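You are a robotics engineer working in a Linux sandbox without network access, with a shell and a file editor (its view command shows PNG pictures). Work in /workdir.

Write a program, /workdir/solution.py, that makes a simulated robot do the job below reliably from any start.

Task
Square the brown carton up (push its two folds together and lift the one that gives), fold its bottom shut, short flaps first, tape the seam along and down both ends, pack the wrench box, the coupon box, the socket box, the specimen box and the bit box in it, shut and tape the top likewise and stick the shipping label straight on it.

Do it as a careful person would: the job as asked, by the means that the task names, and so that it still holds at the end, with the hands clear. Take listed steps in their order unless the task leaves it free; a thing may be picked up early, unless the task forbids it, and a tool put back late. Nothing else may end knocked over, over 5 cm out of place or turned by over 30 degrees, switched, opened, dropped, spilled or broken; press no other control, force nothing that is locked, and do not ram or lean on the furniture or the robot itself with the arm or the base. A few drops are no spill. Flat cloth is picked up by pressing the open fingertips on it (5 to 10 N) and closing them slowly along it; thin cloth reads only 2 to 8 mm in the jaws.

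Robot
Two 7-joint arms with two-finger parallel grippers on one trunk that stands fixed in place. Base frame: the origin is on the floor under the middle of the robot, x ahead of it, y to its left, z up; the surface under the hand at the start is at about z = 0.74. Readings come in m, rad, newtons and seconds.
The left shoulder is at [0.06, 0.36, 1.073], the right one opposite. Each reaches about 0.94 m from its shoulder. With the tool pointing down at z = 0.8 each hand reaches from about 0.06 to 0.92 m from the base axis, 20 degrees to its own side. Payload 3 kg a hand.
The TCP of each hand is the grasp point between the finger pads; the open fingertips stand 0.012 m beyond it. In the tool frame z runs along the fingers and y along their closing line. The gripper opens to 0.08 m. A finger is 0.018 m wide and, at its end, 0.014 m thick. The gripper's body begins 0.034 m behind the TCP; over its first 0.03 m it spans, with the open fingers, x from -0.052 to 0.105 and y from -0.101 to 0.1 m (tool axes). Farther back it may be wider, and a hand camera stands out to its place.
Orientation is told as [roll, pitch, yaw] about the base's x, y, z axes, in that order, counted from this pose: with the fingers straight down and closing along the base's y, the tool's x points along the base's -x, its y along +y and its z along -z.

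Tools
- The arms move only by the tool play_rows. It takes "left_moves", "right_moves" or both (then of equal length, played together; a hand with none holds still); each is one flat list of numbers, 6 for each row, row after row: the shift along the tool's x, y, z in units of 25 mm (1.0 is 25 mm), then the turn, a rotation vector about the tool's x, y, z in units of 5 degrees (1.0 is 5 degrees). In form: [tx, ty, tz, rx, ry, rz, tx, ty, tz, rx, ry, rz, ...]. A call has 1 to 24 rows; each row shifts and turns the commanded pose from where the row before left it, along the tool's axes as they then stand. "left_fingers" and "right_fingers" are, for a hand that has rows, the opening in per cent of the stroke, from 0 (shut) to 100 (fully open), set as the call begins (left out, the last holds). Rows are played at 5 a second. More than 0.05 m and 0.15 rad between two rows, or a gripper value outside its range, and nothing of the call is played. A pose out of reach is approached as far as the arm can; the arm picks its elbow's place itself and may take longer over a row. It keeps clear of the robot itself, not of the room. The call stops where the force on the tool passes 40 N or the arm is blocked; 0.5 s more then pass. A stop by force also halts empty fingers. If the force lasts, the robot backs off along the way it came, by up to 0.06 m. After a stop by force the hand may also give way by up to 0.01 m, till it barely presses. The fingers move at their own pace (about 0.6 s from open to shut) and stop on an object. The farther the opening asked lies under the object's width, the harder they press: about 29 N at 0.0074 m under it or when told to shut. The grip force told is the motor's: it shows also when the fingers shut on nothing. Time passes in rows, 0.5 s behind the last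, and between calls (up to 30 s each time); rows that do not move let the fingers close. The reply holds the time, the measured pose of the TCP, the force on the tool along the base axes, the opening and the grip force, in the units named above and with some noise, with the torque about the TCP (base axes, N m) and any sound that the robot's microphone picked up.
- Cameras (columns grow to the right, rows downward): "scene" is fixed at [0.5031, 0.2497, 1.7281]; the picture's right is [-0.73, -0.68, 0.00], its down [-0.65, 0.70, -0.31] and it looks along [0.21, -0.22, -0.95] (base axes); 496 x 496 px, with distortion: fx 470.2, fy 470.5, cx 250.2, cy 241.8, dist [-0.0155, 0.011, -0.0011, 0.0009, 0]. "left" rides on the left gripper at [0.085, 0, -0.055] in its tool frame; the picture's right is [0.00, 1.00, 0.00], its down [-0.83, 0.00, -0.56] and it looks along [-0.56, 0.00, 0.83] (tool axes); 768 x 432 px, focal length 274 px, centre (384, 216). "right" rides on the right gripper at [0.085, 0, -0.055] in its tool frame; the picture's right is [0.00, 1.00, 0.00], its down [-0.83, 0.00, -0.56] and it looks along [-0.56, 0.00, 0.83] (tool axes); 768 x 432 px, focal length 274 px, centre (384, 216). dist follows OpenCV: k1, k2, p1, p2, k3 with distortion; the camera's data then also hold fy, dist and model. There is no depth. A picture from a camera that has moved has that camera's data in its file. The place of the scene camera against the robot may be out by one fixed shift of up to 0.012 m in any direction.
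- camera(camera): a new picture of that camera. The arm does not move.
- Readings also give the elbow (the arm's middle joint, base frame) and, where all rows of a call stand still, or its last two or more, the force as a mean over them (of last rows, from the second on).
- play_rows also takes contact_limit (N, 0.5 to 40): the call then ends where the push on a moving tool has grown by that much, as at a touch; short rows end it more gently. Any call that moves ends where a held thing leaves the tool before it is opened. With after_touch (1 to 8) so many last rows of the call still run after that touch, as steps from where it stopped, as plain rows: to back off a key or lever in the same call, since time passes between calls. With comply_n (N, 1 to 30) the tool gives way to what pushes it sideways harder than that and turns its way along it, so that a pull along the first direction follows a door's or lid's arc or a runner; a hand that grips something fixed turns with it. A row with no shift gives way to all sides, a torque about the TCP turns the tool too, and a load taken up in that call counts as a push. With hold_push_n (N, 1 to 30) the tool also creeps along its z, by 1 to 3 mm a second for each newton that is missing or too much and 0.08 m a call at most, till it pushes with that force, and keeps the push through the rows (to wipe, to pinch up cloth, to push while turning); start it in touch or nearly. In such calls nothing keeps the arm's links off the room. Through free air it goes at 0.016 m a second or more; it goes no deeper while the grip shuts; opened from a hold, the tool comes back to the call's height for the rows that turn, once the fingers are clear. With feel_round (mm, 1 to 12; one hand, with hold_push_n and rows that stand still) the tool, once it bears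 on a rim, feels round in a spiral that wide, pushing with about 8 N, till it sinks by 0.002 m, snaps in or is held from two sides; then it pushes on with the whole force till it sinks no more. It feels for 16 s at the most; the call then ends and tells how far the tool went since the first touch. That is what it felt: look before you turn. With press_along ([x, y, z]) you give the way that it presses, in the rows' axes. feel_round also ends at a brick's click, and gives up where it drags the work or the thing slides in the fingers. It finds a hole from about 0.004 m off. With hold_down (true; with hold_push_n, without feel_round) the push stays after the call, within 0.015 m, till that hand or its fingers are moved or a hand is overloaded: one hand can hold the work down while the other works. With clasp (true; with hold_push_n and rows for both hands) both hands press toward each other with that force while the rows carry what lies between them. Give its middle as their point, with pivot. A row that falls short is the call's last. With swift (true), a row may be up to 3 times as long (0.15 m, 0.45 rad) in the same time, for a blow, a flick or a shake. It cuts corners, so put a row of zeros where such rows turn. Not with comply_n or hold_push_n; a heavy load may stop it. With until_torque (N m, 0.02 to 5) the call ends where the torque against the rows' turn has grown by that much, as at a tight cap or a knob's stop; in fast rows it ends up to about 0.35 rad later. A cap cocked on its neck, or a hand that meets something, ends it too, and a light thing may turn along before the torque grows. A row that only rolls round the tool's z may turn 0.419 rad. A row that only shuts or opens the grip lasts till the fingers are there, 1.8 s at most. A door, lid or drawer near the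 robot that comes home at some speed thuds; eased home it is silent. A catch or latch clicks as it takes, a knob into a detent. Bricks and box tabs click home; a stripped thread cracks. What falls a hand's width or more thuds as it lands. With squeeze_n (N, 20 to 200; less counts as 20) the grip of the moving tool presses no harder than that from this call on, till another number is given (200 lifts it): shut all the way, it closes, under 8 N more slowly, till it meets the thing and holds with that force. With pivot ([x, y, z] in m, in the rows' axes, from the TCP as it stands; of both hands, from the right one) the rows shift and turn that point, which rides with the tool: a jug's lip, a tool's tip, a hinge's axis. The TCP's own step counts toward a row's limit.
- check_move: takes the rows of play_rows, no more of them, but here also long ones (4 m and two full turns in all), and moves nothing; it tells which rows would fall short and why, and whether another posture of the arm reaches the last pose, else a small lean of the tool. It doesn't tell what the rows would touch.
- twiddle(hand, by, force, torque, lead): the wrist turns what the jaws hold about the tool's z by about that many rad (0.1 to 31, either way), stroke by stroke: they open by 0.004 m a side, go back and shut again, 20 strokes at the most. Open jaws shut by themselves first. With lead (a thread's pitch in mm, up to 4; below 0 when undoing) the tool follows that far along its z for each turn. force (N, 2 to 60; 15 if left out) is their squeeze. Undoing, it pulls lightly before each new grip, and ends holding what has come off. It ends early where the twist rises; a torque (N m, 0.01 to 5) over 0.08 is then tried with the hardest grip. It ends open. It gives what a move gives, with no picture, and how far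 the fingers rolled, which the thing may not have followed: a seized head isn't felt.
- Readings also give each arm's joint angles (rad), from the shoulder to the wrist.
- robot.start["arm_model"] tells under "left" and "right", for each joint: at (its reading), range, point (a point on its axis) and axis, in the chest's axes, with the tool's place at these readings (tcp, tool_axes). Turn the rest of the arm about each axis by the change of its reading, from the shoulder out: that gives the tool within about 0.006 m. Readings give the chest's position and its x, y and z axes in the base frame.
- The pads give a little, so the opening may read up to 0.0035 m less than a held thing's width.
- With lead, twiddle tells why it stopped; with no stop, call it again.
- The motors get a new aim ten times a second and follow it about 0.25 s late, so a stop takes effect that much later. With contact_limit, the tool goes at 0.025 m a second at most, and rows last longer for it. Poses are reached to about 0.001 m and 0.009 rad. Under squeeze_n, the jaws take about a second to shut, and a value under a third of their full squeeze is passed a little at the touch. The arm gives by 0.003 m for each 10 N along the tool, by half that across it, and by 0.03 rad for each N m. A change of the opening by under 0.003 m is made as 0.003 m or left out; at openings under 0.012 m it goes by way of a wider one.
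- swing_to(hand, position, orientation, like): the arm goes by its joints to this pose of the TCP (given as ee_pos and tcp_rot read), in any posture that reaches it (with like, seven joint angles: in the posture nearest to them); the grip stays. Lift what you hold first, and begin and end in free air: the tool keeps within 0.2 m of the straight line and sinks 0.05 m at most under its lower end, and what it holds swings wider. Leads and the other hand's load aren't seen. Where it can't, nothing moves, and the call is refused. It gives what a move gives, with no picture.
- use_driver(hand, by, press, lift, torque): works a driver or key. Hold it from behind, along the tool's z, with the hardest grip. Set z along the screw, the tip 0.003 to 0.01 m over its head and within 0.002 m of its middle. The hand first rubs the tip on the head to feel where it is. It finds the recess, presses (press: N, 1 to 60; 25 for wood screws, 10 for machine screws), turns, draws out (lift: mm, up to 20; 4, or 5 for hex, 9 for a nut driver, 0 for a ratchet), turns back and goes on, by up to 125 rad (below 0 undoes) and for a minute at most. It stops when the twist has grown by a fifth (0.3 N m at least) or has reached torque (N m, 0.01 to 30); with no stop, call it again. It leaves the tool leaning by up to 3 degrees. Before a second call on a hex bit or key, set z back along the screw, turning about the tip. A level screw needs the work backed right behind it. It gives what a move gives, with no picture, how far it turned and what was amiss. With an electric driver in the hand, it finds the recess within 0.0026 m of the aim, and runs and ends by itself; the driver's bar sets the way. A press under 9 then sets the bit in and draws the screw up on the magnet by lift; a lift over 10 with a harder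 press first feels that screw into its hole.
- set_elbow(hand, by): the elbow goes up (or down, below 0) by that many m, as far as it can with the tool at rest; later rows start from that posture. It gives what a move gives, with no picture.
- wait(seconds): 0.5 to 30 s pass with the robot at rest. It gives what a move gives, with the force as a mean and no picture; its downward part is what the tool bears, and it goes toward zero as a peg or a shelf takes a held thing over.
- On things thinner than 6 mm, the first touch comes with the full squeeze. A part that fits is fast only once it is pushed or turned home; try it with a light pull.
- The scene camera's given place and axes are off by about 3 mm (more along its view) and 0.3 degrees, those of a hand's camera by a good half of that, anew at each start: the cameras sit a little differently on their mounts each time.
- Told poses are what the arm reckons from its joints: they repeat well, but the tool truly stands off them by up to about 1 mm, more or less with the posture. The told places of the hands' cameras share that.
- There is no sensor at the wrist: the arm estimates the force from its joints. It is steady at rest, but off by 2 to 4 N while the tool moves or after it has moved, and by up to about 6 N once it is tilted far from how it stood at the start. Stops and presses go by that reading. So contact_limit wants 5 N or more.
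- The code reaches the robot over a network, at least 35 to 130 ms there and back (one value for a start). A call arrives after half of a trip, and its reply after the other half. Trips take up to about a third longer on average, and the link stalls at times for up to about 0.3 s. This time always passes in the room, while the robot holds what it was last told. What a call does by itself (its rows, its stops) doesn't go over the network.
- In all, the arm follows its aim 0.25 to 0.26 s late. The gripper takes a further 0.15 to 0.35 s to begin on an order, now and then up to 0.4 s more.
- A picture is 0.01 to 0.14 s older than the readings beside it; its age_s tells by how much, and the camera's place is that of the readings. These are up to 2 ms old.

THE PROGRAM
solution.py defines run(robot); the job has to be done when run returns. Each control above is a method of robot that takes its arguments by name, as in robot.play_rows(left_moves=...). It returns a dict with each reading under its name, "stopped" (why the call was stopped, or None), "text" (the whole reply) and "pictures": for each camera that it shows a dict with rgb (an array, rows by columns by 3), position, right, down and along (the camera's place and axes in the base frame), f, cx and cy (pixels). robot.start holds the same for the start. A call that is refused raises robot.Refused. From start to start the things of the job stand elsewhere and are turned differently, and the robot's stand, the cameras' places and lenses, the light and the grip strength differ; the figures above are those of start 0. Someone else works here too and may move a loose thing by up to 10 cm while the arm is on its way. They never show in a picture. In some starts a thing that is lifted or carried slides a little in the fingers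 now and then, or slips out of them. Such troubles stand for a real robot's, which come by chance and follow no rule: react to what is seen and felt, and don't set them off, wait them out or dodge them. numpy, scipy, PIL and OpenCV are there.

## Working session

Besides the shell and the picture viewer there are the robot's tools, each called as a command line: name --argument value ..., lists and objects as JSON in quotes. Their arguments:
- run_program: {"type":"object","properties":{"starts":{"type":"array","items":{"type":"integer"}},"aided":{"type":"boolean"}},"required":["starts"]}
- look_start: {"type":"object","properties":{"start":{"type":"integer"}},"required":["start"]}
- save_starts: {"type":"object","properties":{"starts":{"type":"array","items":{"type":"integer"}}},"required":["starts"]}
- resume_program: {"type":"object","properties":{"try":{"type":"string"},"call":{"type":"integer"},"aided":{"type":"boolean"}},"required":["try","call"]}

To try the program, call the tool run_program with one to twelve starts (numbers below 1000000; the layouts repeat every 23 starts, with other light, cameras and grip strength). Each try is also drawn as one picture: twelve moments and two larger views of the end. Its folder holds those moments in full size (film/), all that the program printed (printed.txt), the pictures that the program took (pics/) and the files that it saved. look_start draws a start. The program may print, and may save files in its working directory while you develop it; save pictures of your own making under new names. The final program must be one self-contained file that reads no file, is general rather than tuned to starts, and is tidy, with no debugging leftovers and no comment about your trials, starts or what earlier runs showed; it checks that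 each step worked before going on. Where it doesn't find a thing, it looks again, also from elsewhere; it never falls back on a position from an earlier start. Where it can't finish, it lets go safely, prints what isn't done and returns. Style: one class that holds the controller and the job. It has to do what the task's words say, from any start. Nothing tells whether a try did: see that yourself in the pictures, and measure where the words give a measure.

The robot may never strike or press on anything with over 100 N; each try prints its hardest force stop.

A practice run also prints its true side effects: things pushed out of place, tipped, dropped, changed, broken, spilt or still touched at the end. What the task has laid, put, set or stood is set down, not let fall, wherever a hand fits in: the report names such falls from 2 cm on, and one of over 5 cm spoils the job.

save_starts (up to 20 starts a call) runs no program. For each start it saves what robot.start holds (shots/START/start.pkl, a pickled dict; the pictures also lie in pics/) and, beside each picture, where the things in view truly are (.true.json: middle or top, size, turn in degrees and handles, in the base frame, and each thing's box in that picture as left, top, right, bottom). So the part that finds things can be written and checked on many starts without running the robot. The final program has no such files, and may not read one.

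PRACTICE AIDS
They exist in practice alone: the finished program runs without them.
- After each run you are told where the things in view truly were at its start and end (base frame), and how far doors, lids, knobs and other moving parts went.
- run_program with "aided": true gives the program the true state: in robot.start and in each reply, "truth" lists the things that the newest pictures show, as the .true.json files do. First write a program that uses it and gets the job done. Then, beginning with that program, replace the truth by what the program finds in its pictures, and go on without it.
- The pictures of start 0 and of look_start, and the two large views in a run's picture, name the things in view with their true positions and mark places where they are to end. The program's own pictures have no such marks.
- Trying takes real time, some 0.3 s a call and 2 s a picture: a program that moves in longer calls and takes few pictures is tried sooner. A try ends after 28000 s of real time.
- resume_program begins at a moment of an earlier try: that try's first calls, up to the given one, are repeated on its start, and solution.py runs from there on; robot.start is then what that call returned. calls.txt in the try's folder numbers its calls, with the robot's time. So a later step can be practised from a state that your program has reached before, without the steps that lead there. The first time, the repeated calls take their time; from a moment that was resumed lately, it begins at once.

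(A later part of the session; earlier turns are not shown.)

run_program --starts '[0,3,5,6,7]' --aided true

```text
start 0: the program ran to its end; ended at 19 s after 17 calls; force stops 1, the hardest at 40 N; side effects: none; picture: runs/048_start0/film.png
truly, at the start (base frame, m): brown carton middle [0.681, -0.005, 0.742], turned -91.0 degrees; wrench box middle [0.759, 0.342, 0.751], turned -6.0 degrees; brown carton inside top [0.639, -0.004, 0.818], turned -91.0 degrees; coupon box middle [0.698, 0.168, 0.752], turned -103.0 degrees; socket box middle [0.621, 0.214, 0.756], turned -81.0 degrees; specimen box middle [0.769, 0.22, 0.755], turned -82.0 degrees; bit box middle [0.856, 0.149, 0.754], turned -96.0 degrees; shipping label middle [0.939, -0.351, 0.815], turned -96.0 degrees; brown carton back bottom flap middle [0.593, -0.154, 0.751], turned to 0.0 degrees (shut 90.0, open 0.0); brown carton back wall middle [0.679, -0.155, 0.751], turned to 178.0 degrees (shut 90.0, open 0.0); brown carton back top flap middle [0.766, -0.156, 0.751], turned to 0.0 degrees (shut 90.0, open 0.0); brown carton front bottom flap middle [0.595, -0.004, 0.742], turned to 0.0 degrees (shut 90.0, open 0.0); brown carton left bottom flap middle [0.599, 0.026, 0.748], turned to 0.0 degrees (shut 90.0, open 0.0); brown carton left wall middle [0.682, 0.025, 0.748], turned to 2.0 degrees (shut 90.0, open 0.0); red tape gun middle [0.739, -0.422, 0.769], turned 26.0 degrees; brown carton front top flap middle [0.768, -0.006, 0.742], turned to 0.0 degrees (shut 90.0, open 0.0)
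truly, at the end (base frame, m): brown carton middle [0.622, -0.039, 0.742], turned -90.0 degrees; wrench box middle [0.759, 0.342, 0.751], turned -6.0 degrees; brown carton inside top [0.58, -0.039, 0.818], turned -90.0 degrees; coupon box middle [0.698, 0.168, 0.752], turned -103.0 degrees; socket box middle [0.621, 0.214, 0.756], turned -81.0 degrees; specimen box middle [0.769, 0.22, 0.755], turned -82.0 degrees; bit box middle [0.856, 0.149, 0.754], turned -96.0 degrees; shipping label middle [0.939, -0.351, 0.815], turned -96.0 degrees; brown carton left wall middle [0.621, -0.009, 0.748], turned to 2.0 degrees (shut 90.0, open 0.0); brown carton right wall middle [0.623, -0.219, 0.744], turned to 2.0 degrees (shut 90.0, open 0.0); brown carton left top flap middle [0.704, -0.008, 0.748], turned to 0.0 degrees (shut 90.0, open 0.0); brown carton left bottom flap middle [0.539, -0.009, 0.748], turned to 0.0 degrees (shut 90.0, open 0.0); brown carton right bottom flap middle [0.54, -0.219, 0.744], turned to -0.0 degrees (shut 90.0, open 0.0); brown carton back wall middle [0.623, -0.189, 0.751], turned to 178.0 degrees (shut 90.0, open 0.0); brown carton right top flap middle [0.705, -0.218, 0.744], turned to -0.0 degrees (shut 90.0, open 0.0); brown carton front top flap middle [0.708, -0.038, 0.742], turned to 0.1 degrees (shut 90.0, open 0.0)
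truly, parts that move: brown carton back bottom flap turns from 90 (shut) to 0 (open) degrees: 0 at the start, 0 to 0 on the way, 0 at the end; brown carton back wall turns from 90 (shut) to 0 (open) degrees: 178 at the start, 178 to 178 on the way, 178 at the end; brown carton back top flap turns from 90 (shut) to 0 (open) degrees: 0 at the start, 0 to 0 on the way, 0 at the end; brown carton front bottom flap turns from 90 (shut) to 0 (open) degrees: 0 at the start, 0 to 0.1 on the way, 0.1 at the end; brown carton left bottom flap turns from 90 (shut) to 0 (open) degrees: 0 at the start, 0 to 0 on the way, 0 at the end; brown carton left wall turns from 90 (shut) to 0 (open) degrees: 2 at the start, 2 to 2 on the way, 2 at the end; brown carton front top flap turns from 90 (shut) to 0 (open) degrees: 0 at the start, 0 to 0.1 on the way, 0.1 at the end; brown carton left top flap turns from 90 (shut) to 0 (open) degrees: 0 at the start, 0 to 0 on the way, 0 at the end
17 raise_walls:378 stopped in row 5 (left hand): the force on the tool passed its limit at 40 N (the readings are from after the stop); the commanded pose is now the measured one
FAILED 17 Trouble('the move was stopped: stopped in row 5 (left hand): the force on the tool passed its limit at 40 N (the readings are from after the stop); the commanded pose is now the measured one') ['do_job:754', 'square_up:404', 'raise_walls:378', 'folds:362']

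start 3: the program ran to its end; ended at 2 s after 4 calls; force stops 0; side effects: none; picture: runs/048_start3/film.png
truly, at the start (base frame, m): brown carton middle [0.662, 0.001, 0.742], turned -89.0 degrees; wrench box middle [0.759, 0.273, 0.751], turned 1.0 degrees; brown carton inside top [0.62, 0.0, 0.818], turned -89.0 degrees; coupon box middle [0.714, 0.175, 0.752], turned -77.0 degrees; socket box middle [0.638, 0.181, 0.756], turned -87.0 degrees; specimen box middle [0.794, 0.185, 0.755], turned -90.0 degrees; bit box middle [0.89, 0.154, 0.754], turned -86.0 degrees; shipping label middle [0.882, -0.305, 0.815], turned -117.0 degrees; brown carton back wall middle [0.665, -0.149, 0.751], turned to 178.0 degrees (shut 90.0, open 0.0); brown carton back top flap middle [0.752, -0.147, 0.751], turned to 0.0 degrees (shut 90.0, open 0.0); brown carton back bottom flap middle [0.579, -0.151, 0.751], turned to 0.0 degrees (shut 90.0, open 0.0); brown carton left bottom flap middle [0.578, 0.029, 0.748], turned to 0.0 degrees (shut 90.0, open 0.0); brown carton left wall middle [0.661, 0.031, 0.748], turned to 2.0 degrees (shut 90.0, open 0.0); brown carton front top flap middle [0.748, 0.003, 0.742], turned to 0.0 degrees (shut 90.0, open 0.0); brown carton front bottom flap middle [0.575, -0.001, 0.742], turned to 0.0 degrees (shut 90.0, open 0.0); brown carton left top flap middle [0.743, 0.033, 0.748], turned to 0.0 degrees (shut 90.0, open 0.0)
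truly, at the end (base frame, m): brown carton middle [0.662, 0.001, 0.742], turned -89.0 degrees; wrench box middle [0.759, 0.273, 0.751], turned 1.0 degrees; brown carton inside top [0.62, 0.0, 0.818], turned -89.0 degrees; coupon box middle [0.714, 0.175, 0.752], turned -77.0 degrees; socket box middle [0.638, 0.181, 0.756], turned -87.0 degrees; specimen box middle [0.794, 0.185, 0.755], turned -90.0 degrees; bit box middle [0.89, 0.154, 0.754], turned -86.0 degrees; shipping label middle [0.882, -0.305, 0.815], turned -117.0 degrees; brown carton back bottom flap middle [0.579, -0.151, 0.751], turned to 0.0 degrees (shut 90.0, open 0.0); brown carton back wall middle [0.665, -0.149, 0.751], turned to 178.0 degrees (shut 90.0, open 0.0); brown carton back top flap middle [0.752, -0.147, 0.751], turned to 0.0 degrees (shut 90.0, open 0.0); brown carton left bottom flap middle [0.578, 0.029, 0.748], turned to 0.0 degrees (shut 90.0, open 0.0); brown carton left wall middle [0.661, 0.031, 0.748], turned to 2.0 degrees (shut 90.0, open 0.0); brown carton front bottom flap middle [0.575, -0.001, 0.742], turned to 0.0 degrees (shut 90.0, open 0.0); brown carton left top flap middle [0.743, 0.033, 0.748], turned to 0.0 degrees (shut 90.0, open 0.0); brown carton front top flap middle [0.748, 0.003, 0.742], turned to 0.0 degrees (shut 90.0, open 0.0)
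truly, parts that move: brown carton back wall turns from 90 (shut) to 0 (open) degrees: 178 at the start, 178 to 178 on the way, 178 at the end; brown carton back top flap turns from 90 (shut) to 0 (open) degrees: 0 at the start, 0 to 0 on the way, 0 at the end; brown carton back bottom flap turns from 90 (shut) to 0 (open) degrees: 0 at the start, 0 to 0 on the way, 0 at the end; brown carton left bottom flap turns from 90 (shut) to 0 (open) degrees: 0 at the start, 0 to 0 on the way, 0 at the end; brown carton left wall turns from 90 (shut) to 0 (open) degrees: 2 at the start, 2 to 2 on the way, 2 at the end; brown carton front top flap turns from 90 (shut) to 0 (open) degrees: 0 at the start, 0 to 0 on the way, 0 at the end; brown carton front bottom flap turns from 90 (shut) to 0 (open) degrees: 0 at the start, 0 to 0 on the way, 0 at the end; brown carton left top flap turns from 90 (shut) to 0 (open) degrees: 0 at the start, 0 to 0 on the way, 0 at the end
FAILED 4 NotImplementedError() ['do_job:753', 'survey:298', 'find_gun:858', 'pick:839']

start 5: the program ran to its end; ended at 308 s after 145 calls; force stops 0; side effects: none; picture: runs/048_start5/film.png
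truly, at the start (base frame, m): brown carton middle [0.705, -0.013, 0.742], turned -102.0 degrees; wrench box middle [0.825, 0.312, 0.751], turned -19.0 degrees; brown carton inside top [0.664, -0.004, 0.818], turned -102.0 degrees; coupon box middle [0.706, 0.184, 0.752], turned -81.0 degrees; socket box middle [0.621, 0.253, 0.756], turned -85.0 degrees; specimen box middle [0.772, 0.208, 0.755], turned -93.0 degrees; bit box middle [0.861, 0.204, 0.754], turned -105.0 degrees; shipping label middle [0.908, -0.29, 0.815], turned -90.0 degrees; brown carton back bottom flap middle [0.59, -0.142, 0.751], turned to 0.0 degrees (shut 90.0, open 0.0); magnifying glass middle [0.27, 0.87, 0.809], turned 95.0 degrees; brown carton back wall middle [0.675, -0.16, 0.751], turned to 178.0 degrees (shut 90.0, open 0.0); brown carton front bottom flap middle [0.621, 0.005, 0.742], turned to 0.0 degrees (shut 90.0, open 0.0); brown carton back top flap middle [0.76, -0.177, 0.751], turned to 0.0 degrees (shut 90.0, open 0.0); brown carton left bottom flap middle [0.63, 0.033, 0.748], turned to 0.0 degrees (shut 90.0, open 0.0); brown carton left wall middle [0.711, 0.017, 0.748], turned to 2.0 degrees (shut 90.0, open 0.0); brown carton front top flap middle [0.79, -0.03, 0.742], turned to 0.0 degrees (shut 90.0, open 0.0)
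truly, at the end (base frame, m): brown carton middle [0.664, 0.009, 0.79], turned 1.0 degrees; wrench box middle [0.826, 0.312, 0.751], turned -20.0 degrees; brown carton inside top [0.665, -0.067, 0.748], turned 1.0 degrees; coupon box middle [0.684, 0.243, 0.752], turned -78.0 degrees; socket box middle [0.621, 0.253, 0.756], turned -85.0 degrees; specimen box middle [0.772, 0.208, 0.755], turned -93.0 degrees; bit box middle [0.861, 0.204, 0.754], turned -105.0 degrees; shipping label middle [0.908, -0.29, 0.815], turned -90.0 degrees; brown carton back top flap middle [0.674, -0.182, 0.84], turned to -86.7 degrees (shut 90.0, open 0.0); brown carton front top flap middle [0.663, 0.047, 0.841], turned to -85.6 degrees (shut 90.0, open 0.0); leaflet middle [1.023, 0.064, 0.873], turned -89.0 degrees; red tape gun middle [0.759, -0.515, 0.769], turned 18.0 degrees; brown carton back wall middle [0.673, -0.144, 0.79], turned to 92.6 degrees (shut 90.0, open 0.0); brown carton left top flap middle [0.562, -0.069, 0.872], turned to 0.0 degrees (shut 90.0, open 0.0); brown carton right top flap middle [0.775, -0.065, 0.872], turned to -0.0 degrees (shut 90.0, open 0.0); brown carton right wall middle [0.775, -0.065, 0.79], turned to 87.4 degrees (shut 90.0, open 0.0)
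truly, parts that move: brown carton back bottom flap turns from 90 (shut) to 0 (open) degrees: 0 at the start, -2.2 to 90.3 on the way, 90 at the end; brown carton back wall turns from 90 (shut) to 0 (open) degrees: 178 at the start, 45 to 178 on the way, 92.6 at the end; brown carton front bottom flap turns from 90 (shut) to 0 (open) degrees: 0 at the start, 0 to 90.4 on the way, 90.3 at the end; brown carton back top flap turns from 90 (shut) to 0 (open) degrees: 0 at the start, -143.5 to 1 on the way, -86.7 at the end; brown carton left bottom flap turns from 90 (shut) to 0 (open) degrees: 0 at the start, 0 to 154.2 on the way, 90.4 at the end; brown carton left wall turns from 90 (shut) to 0 (open) degrees: 2 at the start, 2 to 96.1 on the way, 87.4 at the end; brown carton front top flap turns from 90 (shut) to 0 (open) degrees: 0 at the start, -141.9 to 0.8 on the way, -85.6 at the end; brown carton left top flap turns from 90 (shut) to 0 (open) degrees: 0 at the start, 0 to 0 on the way, 0 at the end
wrench free 23 w 0.036 lean 0 yaw 161; 145 pack_box:634 heard: thud stopped in row 3 (left hand): the held thing left the tool; the commanded pose is now the measured one
FAILED 145 Trouble('the move was stopped: stopped in row 3 (left hand): the held thing left the tool; the commanded pose is now the measured one') ['do_job:758', 'pack:654', 'pack_box:634', 'go_by:215']

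start 6: the program ran to its end; ended at 2 s after 4 calls; force stops 0; side effects: none; picture: runs/048_start6/film.png
truly, at the start (base frame, m): brown carton middle [0.72, -0.015, 0.742], turned -112.0 degrees; wrench box middle [0.793, 0.303, 0.751], turned 28.0 degrees; brown carton inside top [0.681, 0.001, 0.818], turned -112.0 degrees; coupon box middle [0.709, 0.163, 0.752], turned -81.0 degrees; socket box middle [0.633, 0.235, 0.756], turned -97.0 degrees; specimen box middle [0.781, 0.18, 0.755], turned -72.0 degrees; bit box middle [0.885, 0.118, 0.754], turned -72.0 degrees; shipping label middle [0.939, -0.333, 0.815], turned -94.0 degrees; brown carton right bottom flap middle [0.575, -0.151, 0.744], turned to -0.0 degrees (shut 90.0, open 0.0); brown carton back bottom flap middle [0.583, -0.122, 0.751], turned to 0.0 degrees (shut 90.0, open 0.0); brown carton back wall middle [0.663, -0.154, 0.751], turned to 178.0 degrees (shut 90.0, open 0.0); brown carton front bottom flap middle [0.64, 0.017, 0.742], turned to 0.0 degrees (shut 90.0, open 0.0); brown carton back top flap middle [0.743, -0.186, 0.751], turned to 0.0 degrees (shut 90.0, open 0.0); brown carton left bottom flap middle [0.654, 0.044, 0.748], turned to 0.0 degrees (shut 90.0, open 0.0); brown carton left wall middle [0.731, 0.013, 0.748], turned to 2.0 degrees (shut 90.0, open 0.0); brown carton front top flap middle [0.8, -0.048, 0.742], turned to 0.0 degrees (shut 90.0, open 0.0)
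truly, at the end (base frame, m): brown carton middle [0.72, -0.015, 0.742], turned -112.0 degrees; wrench box middle [0.793, 0.303, 0.751], turned 28.0 degrees; brown carton inside top [0.681, 0.001, 0.818], turned -112.0 degrees; coupon box middle [0.709, 0.163, 0.752], turned -81.0 degrees; socket box middle [0.633, 0.235, 0.756], turned -97.0 degrees; specimen box middle [0.781, 0.18, 0.755], turned -72.0 degrees; bit box middle [0.885, 0.118, 0.754], turned -72.0 degrees; shipping label middle [0.939, -0.333, 0.815], turned -94.0 degrees; brown carton right bottom flap middle [0.575, -0.151, 0.744], turned to -0.0 degrees (shut 90.0, open 0.0); brown carton right wall middle [0.652, -0.182, 0.744], turned to 2.0 degrees (shut 90.0, open 0.0); brown carton back bottom flap middle [0.583, -0.122, 0.751], turned to 0.0 degrees (shut 90.0, open 0.0); brown carton back wall middle [0.663, -0.154, 0.751], turned to 178.0 degrees (shut 90.0, open 0.0); brown carton back top flap middle [0.743, -0.186, 0.751], turned to 0.0 degrees (shut 90.0, open 0.0); brown carton left bottom flap middle [0.654, 0.044, 0.748], turned to 0.0 degrees (shut 90.0, open 0.0); brown carton front bottom flap middle [0.64, 0.017, 0.742], turned to 0.0 degrees (shut 90.0, open 0.0); brown carton left wall middle [0.731, 0.013, 0.748], turned to 2.0 degrees (shut 90.0, open 0.0)
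truly, parts that move: brown carton right bottom flap turns from 90 (shut) to 0 (open) degrees: -0 at the start, -0 to -0 on the way, -0 at the end; brown carton back bottom flap turns from 90 (shut) to 0 (open) degrees: 0 at the start, 0 to 0 on the way, 0 at the end; brown carton back wall turns from 90 (shut) to 0 (open) degrees: 178 at the start, 178 to 178 on the way, 178 at the end; brown carton front bottom flap turns from 90 (shut) to 0 (open) degrees: 0 at the start, 0 to 0 on the way, 0 at the end; brown carton back top flap turns from 90 (shut) to 0 (open) degrees: 0 at the start, 0 to 0 on the way, 0 at the end; brown carton left bottom flap turns from 90 (shut) to 0 (open) degrees: 0 at the start, 0 to 0 on the way, 0 at the end; brown carton left wall turns from 90 (shut) to 0 (open) degrees: 2 at the start, 2 to 2 on the way, 2 at the end; brown carton front top flap turns from 90 (shut) to 0 (open) degrees: 0 at the start, 0 to 0 on the way, 0 at the end
FAILED 4 NotImplementedError() ['do_job:753', 'survey:298', 'find_gun:858', 'pick:839']

start 7: the program ran to its end; ended at 2 s after 4 calls; force stops 0; side effects: none; picture: runs/048_start7/film.png
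truly, at the start (base frame, m): brown carton middle [0.69, -0.053, 0.742], turned -65.0 degrees; wrench box middle [0.796, 0.321, 0.751], turned -22.0 degrees; brown carton inside top [0.652, -0.071, 0.818], turned -65.0 degrees; coupon box middle [0.721, 0.204, 0.752], turned -77.0 degrees; socket box middle [0.613, 0.258, 0.756], turned -108.0 degrees; specimen box middle [0.795, 0.171, 0.755], turned -85.0 degrees; bit box middle [0.901, 0.129, 0.754], turned -84.0 degrees; shipping label middle [0.872, -0.319, 0.815], turned -102.0 degrees; brown carton back bottom flap middle [0.677, -0.226, 0.751], turned to 0.0 degrees (shut 90.0, open 0.0); brown carton back wall middle [0.755, -0.189, 0.751], turned to 178.0 degrees (shut 90.0, open 0.0); brown carton front bottom flap middle [0.612, -0.09, 0.742], turned to 0.0 degrees (shut 90.0, open 0.0); brown carton left bottom flap middle [0.603, -0.061, 0.748], turned to 0.0 degrees (shut 90.0, open 0.0); brown carton back top flap middle [0.833, -0.151, 0.751], turned to 0.0 degrees (shut 90.0, open 0.0); brown carton left wall middle [0.677, -0.026, 0.748], turned to 2.0 degrees (shut 90.0, open 0.0); label feeder middle [0.904, -0.326, 0.777], turned -102.0 degrees; brown carton front top flap middle [0.768, -0.016, 0.742], turned to 0.0 degrees (shut 90.0, open 0.0)
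truly, at the end (base frame, m): brown carton middle [0.69, -0.053, 0.742], turned -65.0 degrees; wrench box middle [0.796, 0.321, 0.751], turned -22.0 degrees; brown carton inside top [0.652, -0.071, 0.818], turned -65.0 degrees; coupon box middle [0.721, 0.204, 0.752], turned -77.0 degrees; socket box middle [0.613, 0.258, 0.756], turned -108.0 degrees; specimen box middle [0.795, 0.171, 0.755], turned -85.0 degrees; bit box middle [0.901, 0.129, 0.754], turned -84.0 degrees; shipping label middle [0.872, -0.319, 0.815], turned -102.0 degrees; brown carton back bottom flap middle [0.677, -0.226, 0.751], turned to 0.0 degrees (shut 90.0, open 0.0); brown carton front bottom flap middle [0.612, -0.09, 0.742], turned to 0.0 degrees (shut 90.0, open 0.0); brown carton back wall middle [0.755, -0.189, 0.751], turned to 178.0 degrees (shut 90.0, open 0.0); brown carton left bottom flap middle [0.603, -0.061, 0.748], turned to 0.0 degrees (shut 90.0, open 0.0); brown carton left wall middle [0.677, -0.026, 0.748], turned to 2.0 degrees (shut 90.0, open 0.0); brown carton back top flap middle [0.833, -0.151, 0.751], turned to 0.0 degrees (shut 90.0, open 0.0); brown carton left top flap middle [0.752, 0.009, 0.748], turned to 0.0 degrees (shut 90.0, open 0.0); brown carton front top flap middle [0.768, -0.016, 0.742], turned to 0.0 degrees (shut 90.0, open 0.0)
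truly, parts that move: brown carton back bottom flap turns from 90 (shut) to 0 (open) degrees: 0 at the start, 0 to 0 on the way, 0 at the end; brown carton back wall turns from 90 (shut) to 0 (open) degrees: 178 at the start, 178 to 178 on the way, 178 at the end; brown carton front bottom flap turns from 90 (shut) to 0 (open) degrees: 0 at the start, 0 to 0 on the way, 0 at the end; brown carton left bottom flap turns from 90 (shut) to 0 (open) degrees: 0 at the start, 0 to 0 on the way, 0 at the end; brown carton back top flap turns from 90 (shut) to 0 (open) degrees: 0 at the start, 0 to 0 on the way, 0 at the end; brown carton left wall turns from 90 (shut) to 0 (open) degrees: 2 at the start, 2 to 2 on the way, 2 at the end; brown carton front top flap turns from 90 (shut) to 0 (open) degrees: 0 at the start, 0 to 0 on the way, 0 at the end; brown carton left top flap turns from 90 (shut) to 0 (open) degrees: 0 at the start, 0 to 0 on the way, 0 at the end
FAILED 4 NotImplementedError() ['do_job:753', 'survey:298', 'find_gun:858', 'pick:839']
```

```bash
cd /workdir; ls; wc -l src/*; cat build.sh; cat src/a_geom.py
```

```text
__pycache__
build.sh
dev
pics
runs
shots
solution.py
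src
start0
tmp
  149 src/a_geom.py
  118 src/b_motion.py
   46 src/c_vision.py
  452 src/d_job.py
  102 src/z_dev.py
  867 total
#!/bin/bash
# build.sh [truth|assist|free] ; without an argument the clean program
cd /workdir/src; cat a_geom.py b_motion.py c_vision.py d_job.py > ../solution.py
if [ -n "$1" ]; then sed "s/MODE='truth'/MODE='$1'/" z_dev.py >> ../solution.py; fi
if [ -n "$2" ]; then cat $2 >> ../solution.py; fi
python3 -m py_compile ../solution.py
"""Squares up a flat carton, packs it, tapes it and labels it with two arms.

Poses are 4 x 4 matrices in the base frame; lengths are in metres, angles in
degrees. Two-handed moves are planned for the left hand in the carton's frame
and mirrored for the right.
"""
import itertools

import cv2
import numpy as np
from scipy.spatial.transform import Rotation

LEFT, RIGHT = "left", "right"
HANDS = (LEFT, RIGHT)
X, Y, Z = np.eye(3)
MIRROR = np.diag([1.0, -1.0, 1.0, 1.0])


class Trouble(Exception):
    """A step did not go as it should."""


def shift(x=0.0, y=0.0, z=0.0):
    pose = np.eye(4)
    pose[:3, 3] = x, y, z
    return pose


def turn(axis, angle):
    pose = np.eye(4)
    pose[:3, :3] = Rotation.from_rotvec(axis * np.radians(angle)).as_matrix()
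    return pose


def aim(z, x):
    """The orientation with these z and x axes."""
    pose = np.eye(4)
    pose[:3, :3] = np.column_stack([x, np.cross(z, x), z])
    return pose


def place(x, y, yaw):
    """The frame of a thing on the table; its origin is at floor height."""
    return shift(x, y) @ turn(Z, yaw)


def mirror(pose):
    return MIRROR @ pose @ MIRROR


def apply(pose, points):
    return np.asarray(points) @ pose[:3, :3].T + pose[:3, 3]


def yaw_of(pose):
    return np.degrees(np.arctan2(pose[1, 0], pose[0, 0]))


def sin_cos(angle):
    return np.sin(np.radians(angle)), np.cos(np.radians(angle))


def difference(a, b):
    """The shift (base axes) and the rotation vector (a's axes) from a to b."""
    return b[:3, 3] - a[:3, 3], Rotation.from_matrix(a[:3, :3].T @ b[:3, :3]).as_rotvec()


def apart(a, b):
    """The distance and the angle between two poses."""
    step, twist = difference(a, b)
    return np.linalg.norm(step), np.degrees(np.linalg.norm(twist))


def near(a, b, distance, angle):
    return bool(np.all(np.less_equal(apart(a, b), (distance, angle))))


def between(a, b, part):
    step, twist = difference(a, b)
    pose = shift(*step * part) @ a
    pose[:3, :3] = a[:3, :3] @ Rotation.from_rotvec(twist * part).as_matrix()
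    return pose


def sweep(start, end, step=6.0):
    """Evenly spaced angles after start, up to end."""
    return np.linspace(start, end, int(abs(end - start) / step) + 2)[1:]


def patch(frame, xs, ys, z):
    """Points that cover a level rectangle."""
    grid = [np.linspace(low, high, int((high - low) / 0.006) + 2) for low, high in (xs, ys)]
    return apply(frame, [(x, y, z) for x, y in itertools.product(*grid)])


def room(frame, blocks, points):
    """The least distance from the points to blocks given by their corners in a frame."""
    local = apply(np.linalg.inv(frame), points)
    least = np.inf
    for low, high in blocks:
        out = np.maximum(np.subtract(low, local), np.subtract(local, high))
        signed = np.linalg.norm(np.maximum(out, 0), axis=1) + np.minimum(out.max(axis=1), 0)
        least = min(least, signed.min(initial=np.inf))
    return least


def rectangle(half_x, half_y, z):
    """The edges of a level rectangle, each as (axis it runs along, offset, from, to, height)."""
    return pair(0, half_y, half_x, z) + pair(1, half_x, half_y, z)


def pair(axis, offset, half_length, z):
    return [(axis, side * offset, -half_length, half_length, z) for side in (-1, 1)]


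# The hand, named after the side that its camera is on when it points down.
CAMERA_BEHIND = aim(-Z, -X)
CAMERA_OUTSIDE = aim(-Z, Y)
TIP, FINGER_HALF, FINGER_THICK, OPEN = 0.012, 0.009, 0.014, 0.08
TIP_EDGES = [(-FINGER_HALF, 0, TIP), (FINGER_HALF, 0, TIP)]
SHOULDER = {LEFT: np.array([0.06, 0.36, 1.073]), RIGHT: np.array([0.06, -0.36, 1.073])}

# The carton: half sizes between the creases and over the board, and the heights
# of its upper face when it stands on its open top flaps and on its shut bottom.
TABLE = 0.74
BOARD = 0.0035
HALF_L, HALF_W, FLAP = 0.105, 0.075, 0.075
OUTER_L, OUTER_W, HALF_TUBE = HALF_L + BOARD, HALF_W + BOARD, 0.123
LEFT_FOLD, RIGHT_FOLD = HALF_L, -HALF_L - 2 * HALF_W
BOTTOM_FACE, TOP_FACE = 0.9155, 0.8425
WORKPLACE = place(0.672, -0.065, 0)

# The tape gun's frame is at its roller, with x pointing away from the handle.
GUN_HEIGHT, ROLLER, ROLL, HUB, ROLL_TOP = 0.769, 0.012, 0.053, 0.036, 0.796
ROLL_AT, HANDLE_Y, HANDLE_ENDS = (-0.103, 0.059), 0.0316, (-0.295, -0.165)
GUN_GRIP = shift(-0.182, HANDLE_Y) @ CAMERA_BEHIND

# The label's frame is at its middle, with x pointing into the feeder.
LABEL_HEIGHT, LABEL_HALF, LABEL_HINGE = 0.815, (0.05, 0.032), -0.0167

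# Each box: its size, then where it is let go in the carton (along, to which side,
# on what height).
BOXES = {
    "wrench": ((0.15, 0.036, 0.022), (0.02, -1, 0.747)),
    "coupon": ((0.09, 0.04, 0.024), (-0.047, 1, 0.747)),
    "socket": ((0.08, 0.052, 0.032), (0.048, 1, 0.747)),
    "specimen": ((0.072, 0.04, 0.03), (-0.014, -1, 0.769)),
    "bit": ((0.06, 0.045, 0.028), (0.05, 1, 0.779)),
}
```

```bash
cd /workdir; cat src/b_motion.py src/c_vision.py
```

```text
class Packer:
    """Controls the robot and does the job."""

    def __init__(self, robot):
        self.robot = robot
        self.reading = robot.start
        self.told = {hand: self.pose(hand) for hand in HANDS}
        self.carton = None
        self.gun = None
        self.label = None
        self.boxes = {}

    # Moving

    def pose(self, hand):
        pose = shift(*self.reading[hand + "_ee_pos"])
        pose[:3, :3] = Rotation.from_euler("xyz", self.reading[hand + "_tcp_rot"]).as_matrix()
        return pose @ CAMERA_BEHIND

    def gap(self, hand):
        return self.reading[hand + "_finger_gap"]

    def move(self, ways, step=0.04, swing=7.5, fingers=None, settle=0, **options):
        """Lead each hand through its poses, by at most step and swing a row."""
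        tracks = {hand: [self.told[hand]] for hand in ways}
        for goals in zip(*ways.values()):
            legs = [(track, track[-1], goal) for track, goal in zip(tracks.values(), goals)]
            spans = np.array([apart(start, goal) for _, start, goal in legs]) / (step, swing)
            count = max(1, int(np.ceil(spans.max() - 1e-6)))
            for track, start, goal in legs:
                track += [between(start, goal, (i + 1) / count) for i in range(count)]
        for track in tracks.values():
            track += [track[-1]] * settle
        rows = len(next(iter(tracks.values()))) - 1
        for first in range(0, rows, 24):
            self.play({hand: track[first:first + 25] for hand, track in tracks.items()},
                      fingers, options)

    def play(self, tracks, fingers, options):
        call = dict(options)
        for hand, track in tracks.items():
            rows = []
            for start, goal in zip(track, track[1:]):
                step, twist = difference(start, goal)
                rows += [*(step @ start[:3, :3] / 0.025), *(np.degrees(twist) / 5)]
            call[hand + "_moves"] = [float(value) for value in rows]
            if fingers is not None:
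                call[hand + "_fingers"] = float(np.clip(100 * fingers / OPEN, 0, 100))
        self.reading = self.robot.play_rows(**call)
        stopped = self.reading["stopped"]
        for hand, track in tracks.items():
            cut_short = stopped or f"{hand} hand out of reach" in self.reading["text"]
            self.told[hand] = self.pose(hand) if cut_short else track[-1]
        if stopped:
            raise Trouble(f"the move was stopped: {stopped}")
        for hand, track in tracks.items():
            if not near(self.told[hand], track[-1], 0.004, 3):
                raise Trouble(f"the {hand} hand fell short of its pose")

    def go(self, hand, *poses, **options):
        self.move({hand: poses}, **options)

    def go_by(self, hand, x, y, z, **options):
        self.go(hand, shift(x, y, z) @ self.told[hand], **options)

    def go_both(self, frame, poses, **options):
        self.move({LEFT: [frame @ pose for pose in poses],
                   RIGHT: [frame @ mirror(pose) for pose in poses]}, **options)

    def spread(self, out, up):
        self.move({LEFT: [shift(0, out, up) @ self.told[LEFT]],
                   RIGHT: [shift(0, -out, up) @ self.told[RIGHT]]})

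    def set_fingers(self, hand, gap):
        self.go_by(hand, 0, 0, 0, fingers=gap, settle=3)

    def wait(self, seconds):
        self.reading = self.robot.wait(seconds=seconds)

    @staticmethod
    def within_reach(hand, pose):
        wrist = apply(pose, (0, 0, -0.2104)) - SHOULDER[hand]
        along = wrist @ pose[:3, 2]
        return np.hypot(np.sqrt(wrist @ wrist - along ** 2) - 0.088, along) < 0.703

    @staticmethod
    def hand_room(pose, gap, points):
        """How near the hand comes to the points."""
        blocks = [((-0.026, -0.101, -0.11), (0.026, 0.101, -0.034)),
                  ((-0.052, -0.03, -0.082), (0.11, 0.03, -0.045)),
                  ((-0.045, -0.045, -0.3), (0.045, 0.045, -0.11))]
        for side in (-1, 1):
            for thick, low, high in ((FINGER_THICK, -0.008, TIP), (0.025, -0.034, -0.008)):
                inner, outer = sorted((side * gap / 2, side * (gap / 2 + thick)))
                blocks.append(((-FINGER_HALF, inner, low), (FINGER_HALF, outer, high)))
        return room(pose, blocks, points)

    @staticmethod
    def leaning(tilt):
        """The left hand pointing down and inward, its camera outside."""
        return turn(X, -tilt) @ CAMERA_OUTSIDE

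    @staticmethod
    def on_flap(hinge, out, angle, radius, hand, tips, press=0.0, inside=False):
        """The pose in which the tips bear on a flap that is folded inward by the angle."""
        sin, cos = sin_cos(angle)
        normal, along = out * cos + Z * sin, Z * cos - out * sin
        if inside:
            normal = -normal
        tips = apply(hand, tips)
        clear = (0 if inside else BOARD) - press - (tips @ normal).min()
        return shift(*hinge + normal * clear + along * (radius - (tips @ along).mean())) @ hand

    def on_long_flap(self, face, angle, radius, tilt, press=0.0, inside=False):
        hinge = np.array([0, HALF_W, face - BOARD])
        return self.on_flap(hinge, Y, angle, radius, self.leaning(tilt), TIP_EDGES, press, inside)

    # Seeing

    def look(self, camera):
        return self.robot.camera(camera=camera)["pictures"][camera]

    def fit_carton(self, state, guess, views, span):
        raise NotImplementedError

    def find_boxes(self, views, names):
        raise NotImplementedError

    def find_gun(self, views):
        raise NotImplementedError

    def find_label(self, views):
        raise NotImplementedError

    def find_carton(self, state, height):
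        """Look at the carton from both sides, the hands open at this height."""
        frame = place(*self.carton[:2, 3], 0)
        self.go_both(frame, [shift(0, 0.16, height) @ CAMERA_OUTSIDE], fingers=OPEN, settle=2)
        self.carton = self.fit_carton(state, self.carton, [self.look(hand) for hand in HANDS], 0.04)

    def survey(self):
        overlook = shift(0.58, 0.24, 1.03) @ turn(Y, -10) @ CAMERA_BEHIND
        self.go_both(np.eye(4), [overlook], fingers=OPEN, settle=2)
        views = [self.look(camera) for camera in (LEFT, RIGHT, "scene")]
        self.carton = self.fit_carton("flat", place(0.72, -0.01, 0), views, 0.16)
        self.boxes = self.find_boxes(views, BOXES)
        self.gun = self.find_gun(views)
        self.label = self.find_label(views)

    def clutter(self, without=None):
        """Points on the tops of the things that stand round the carton."""
        parts = [patch(frame, (-length / 2, length / 2), (-width / 2, width / 2), TABLE + height)
                 for name, (frame, (length, width, height)) in self.boxes.items()
                 if name != without]
        roll = patch(np.eye(4), (-ROLL, ROLL), (-ROLL, ROLL), ROLL_TOP)
        roll = roll[np.hypot(roll[:, 0], roll[:, 1]) < ROLL + 0.002]
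        parts += [apply(self.gun @ shift(*ROLL_AT), roll),
                  patch(self.gun, HANDLE_ENDS, (HANDLE_Y - 0.012, HANDLE_Y + 0.012), 0.788),
                  patch(self.gun, (-0.06, ROLLER), (-ROLLER, 0.025), ROLL_TOP)]
        if without != "feeder":
            parts.append(patch(self.label, (-0.026, 0.092), (-0.06, 0.06), LABEL_HEIGHT))
        return np.vstack(parts)
```

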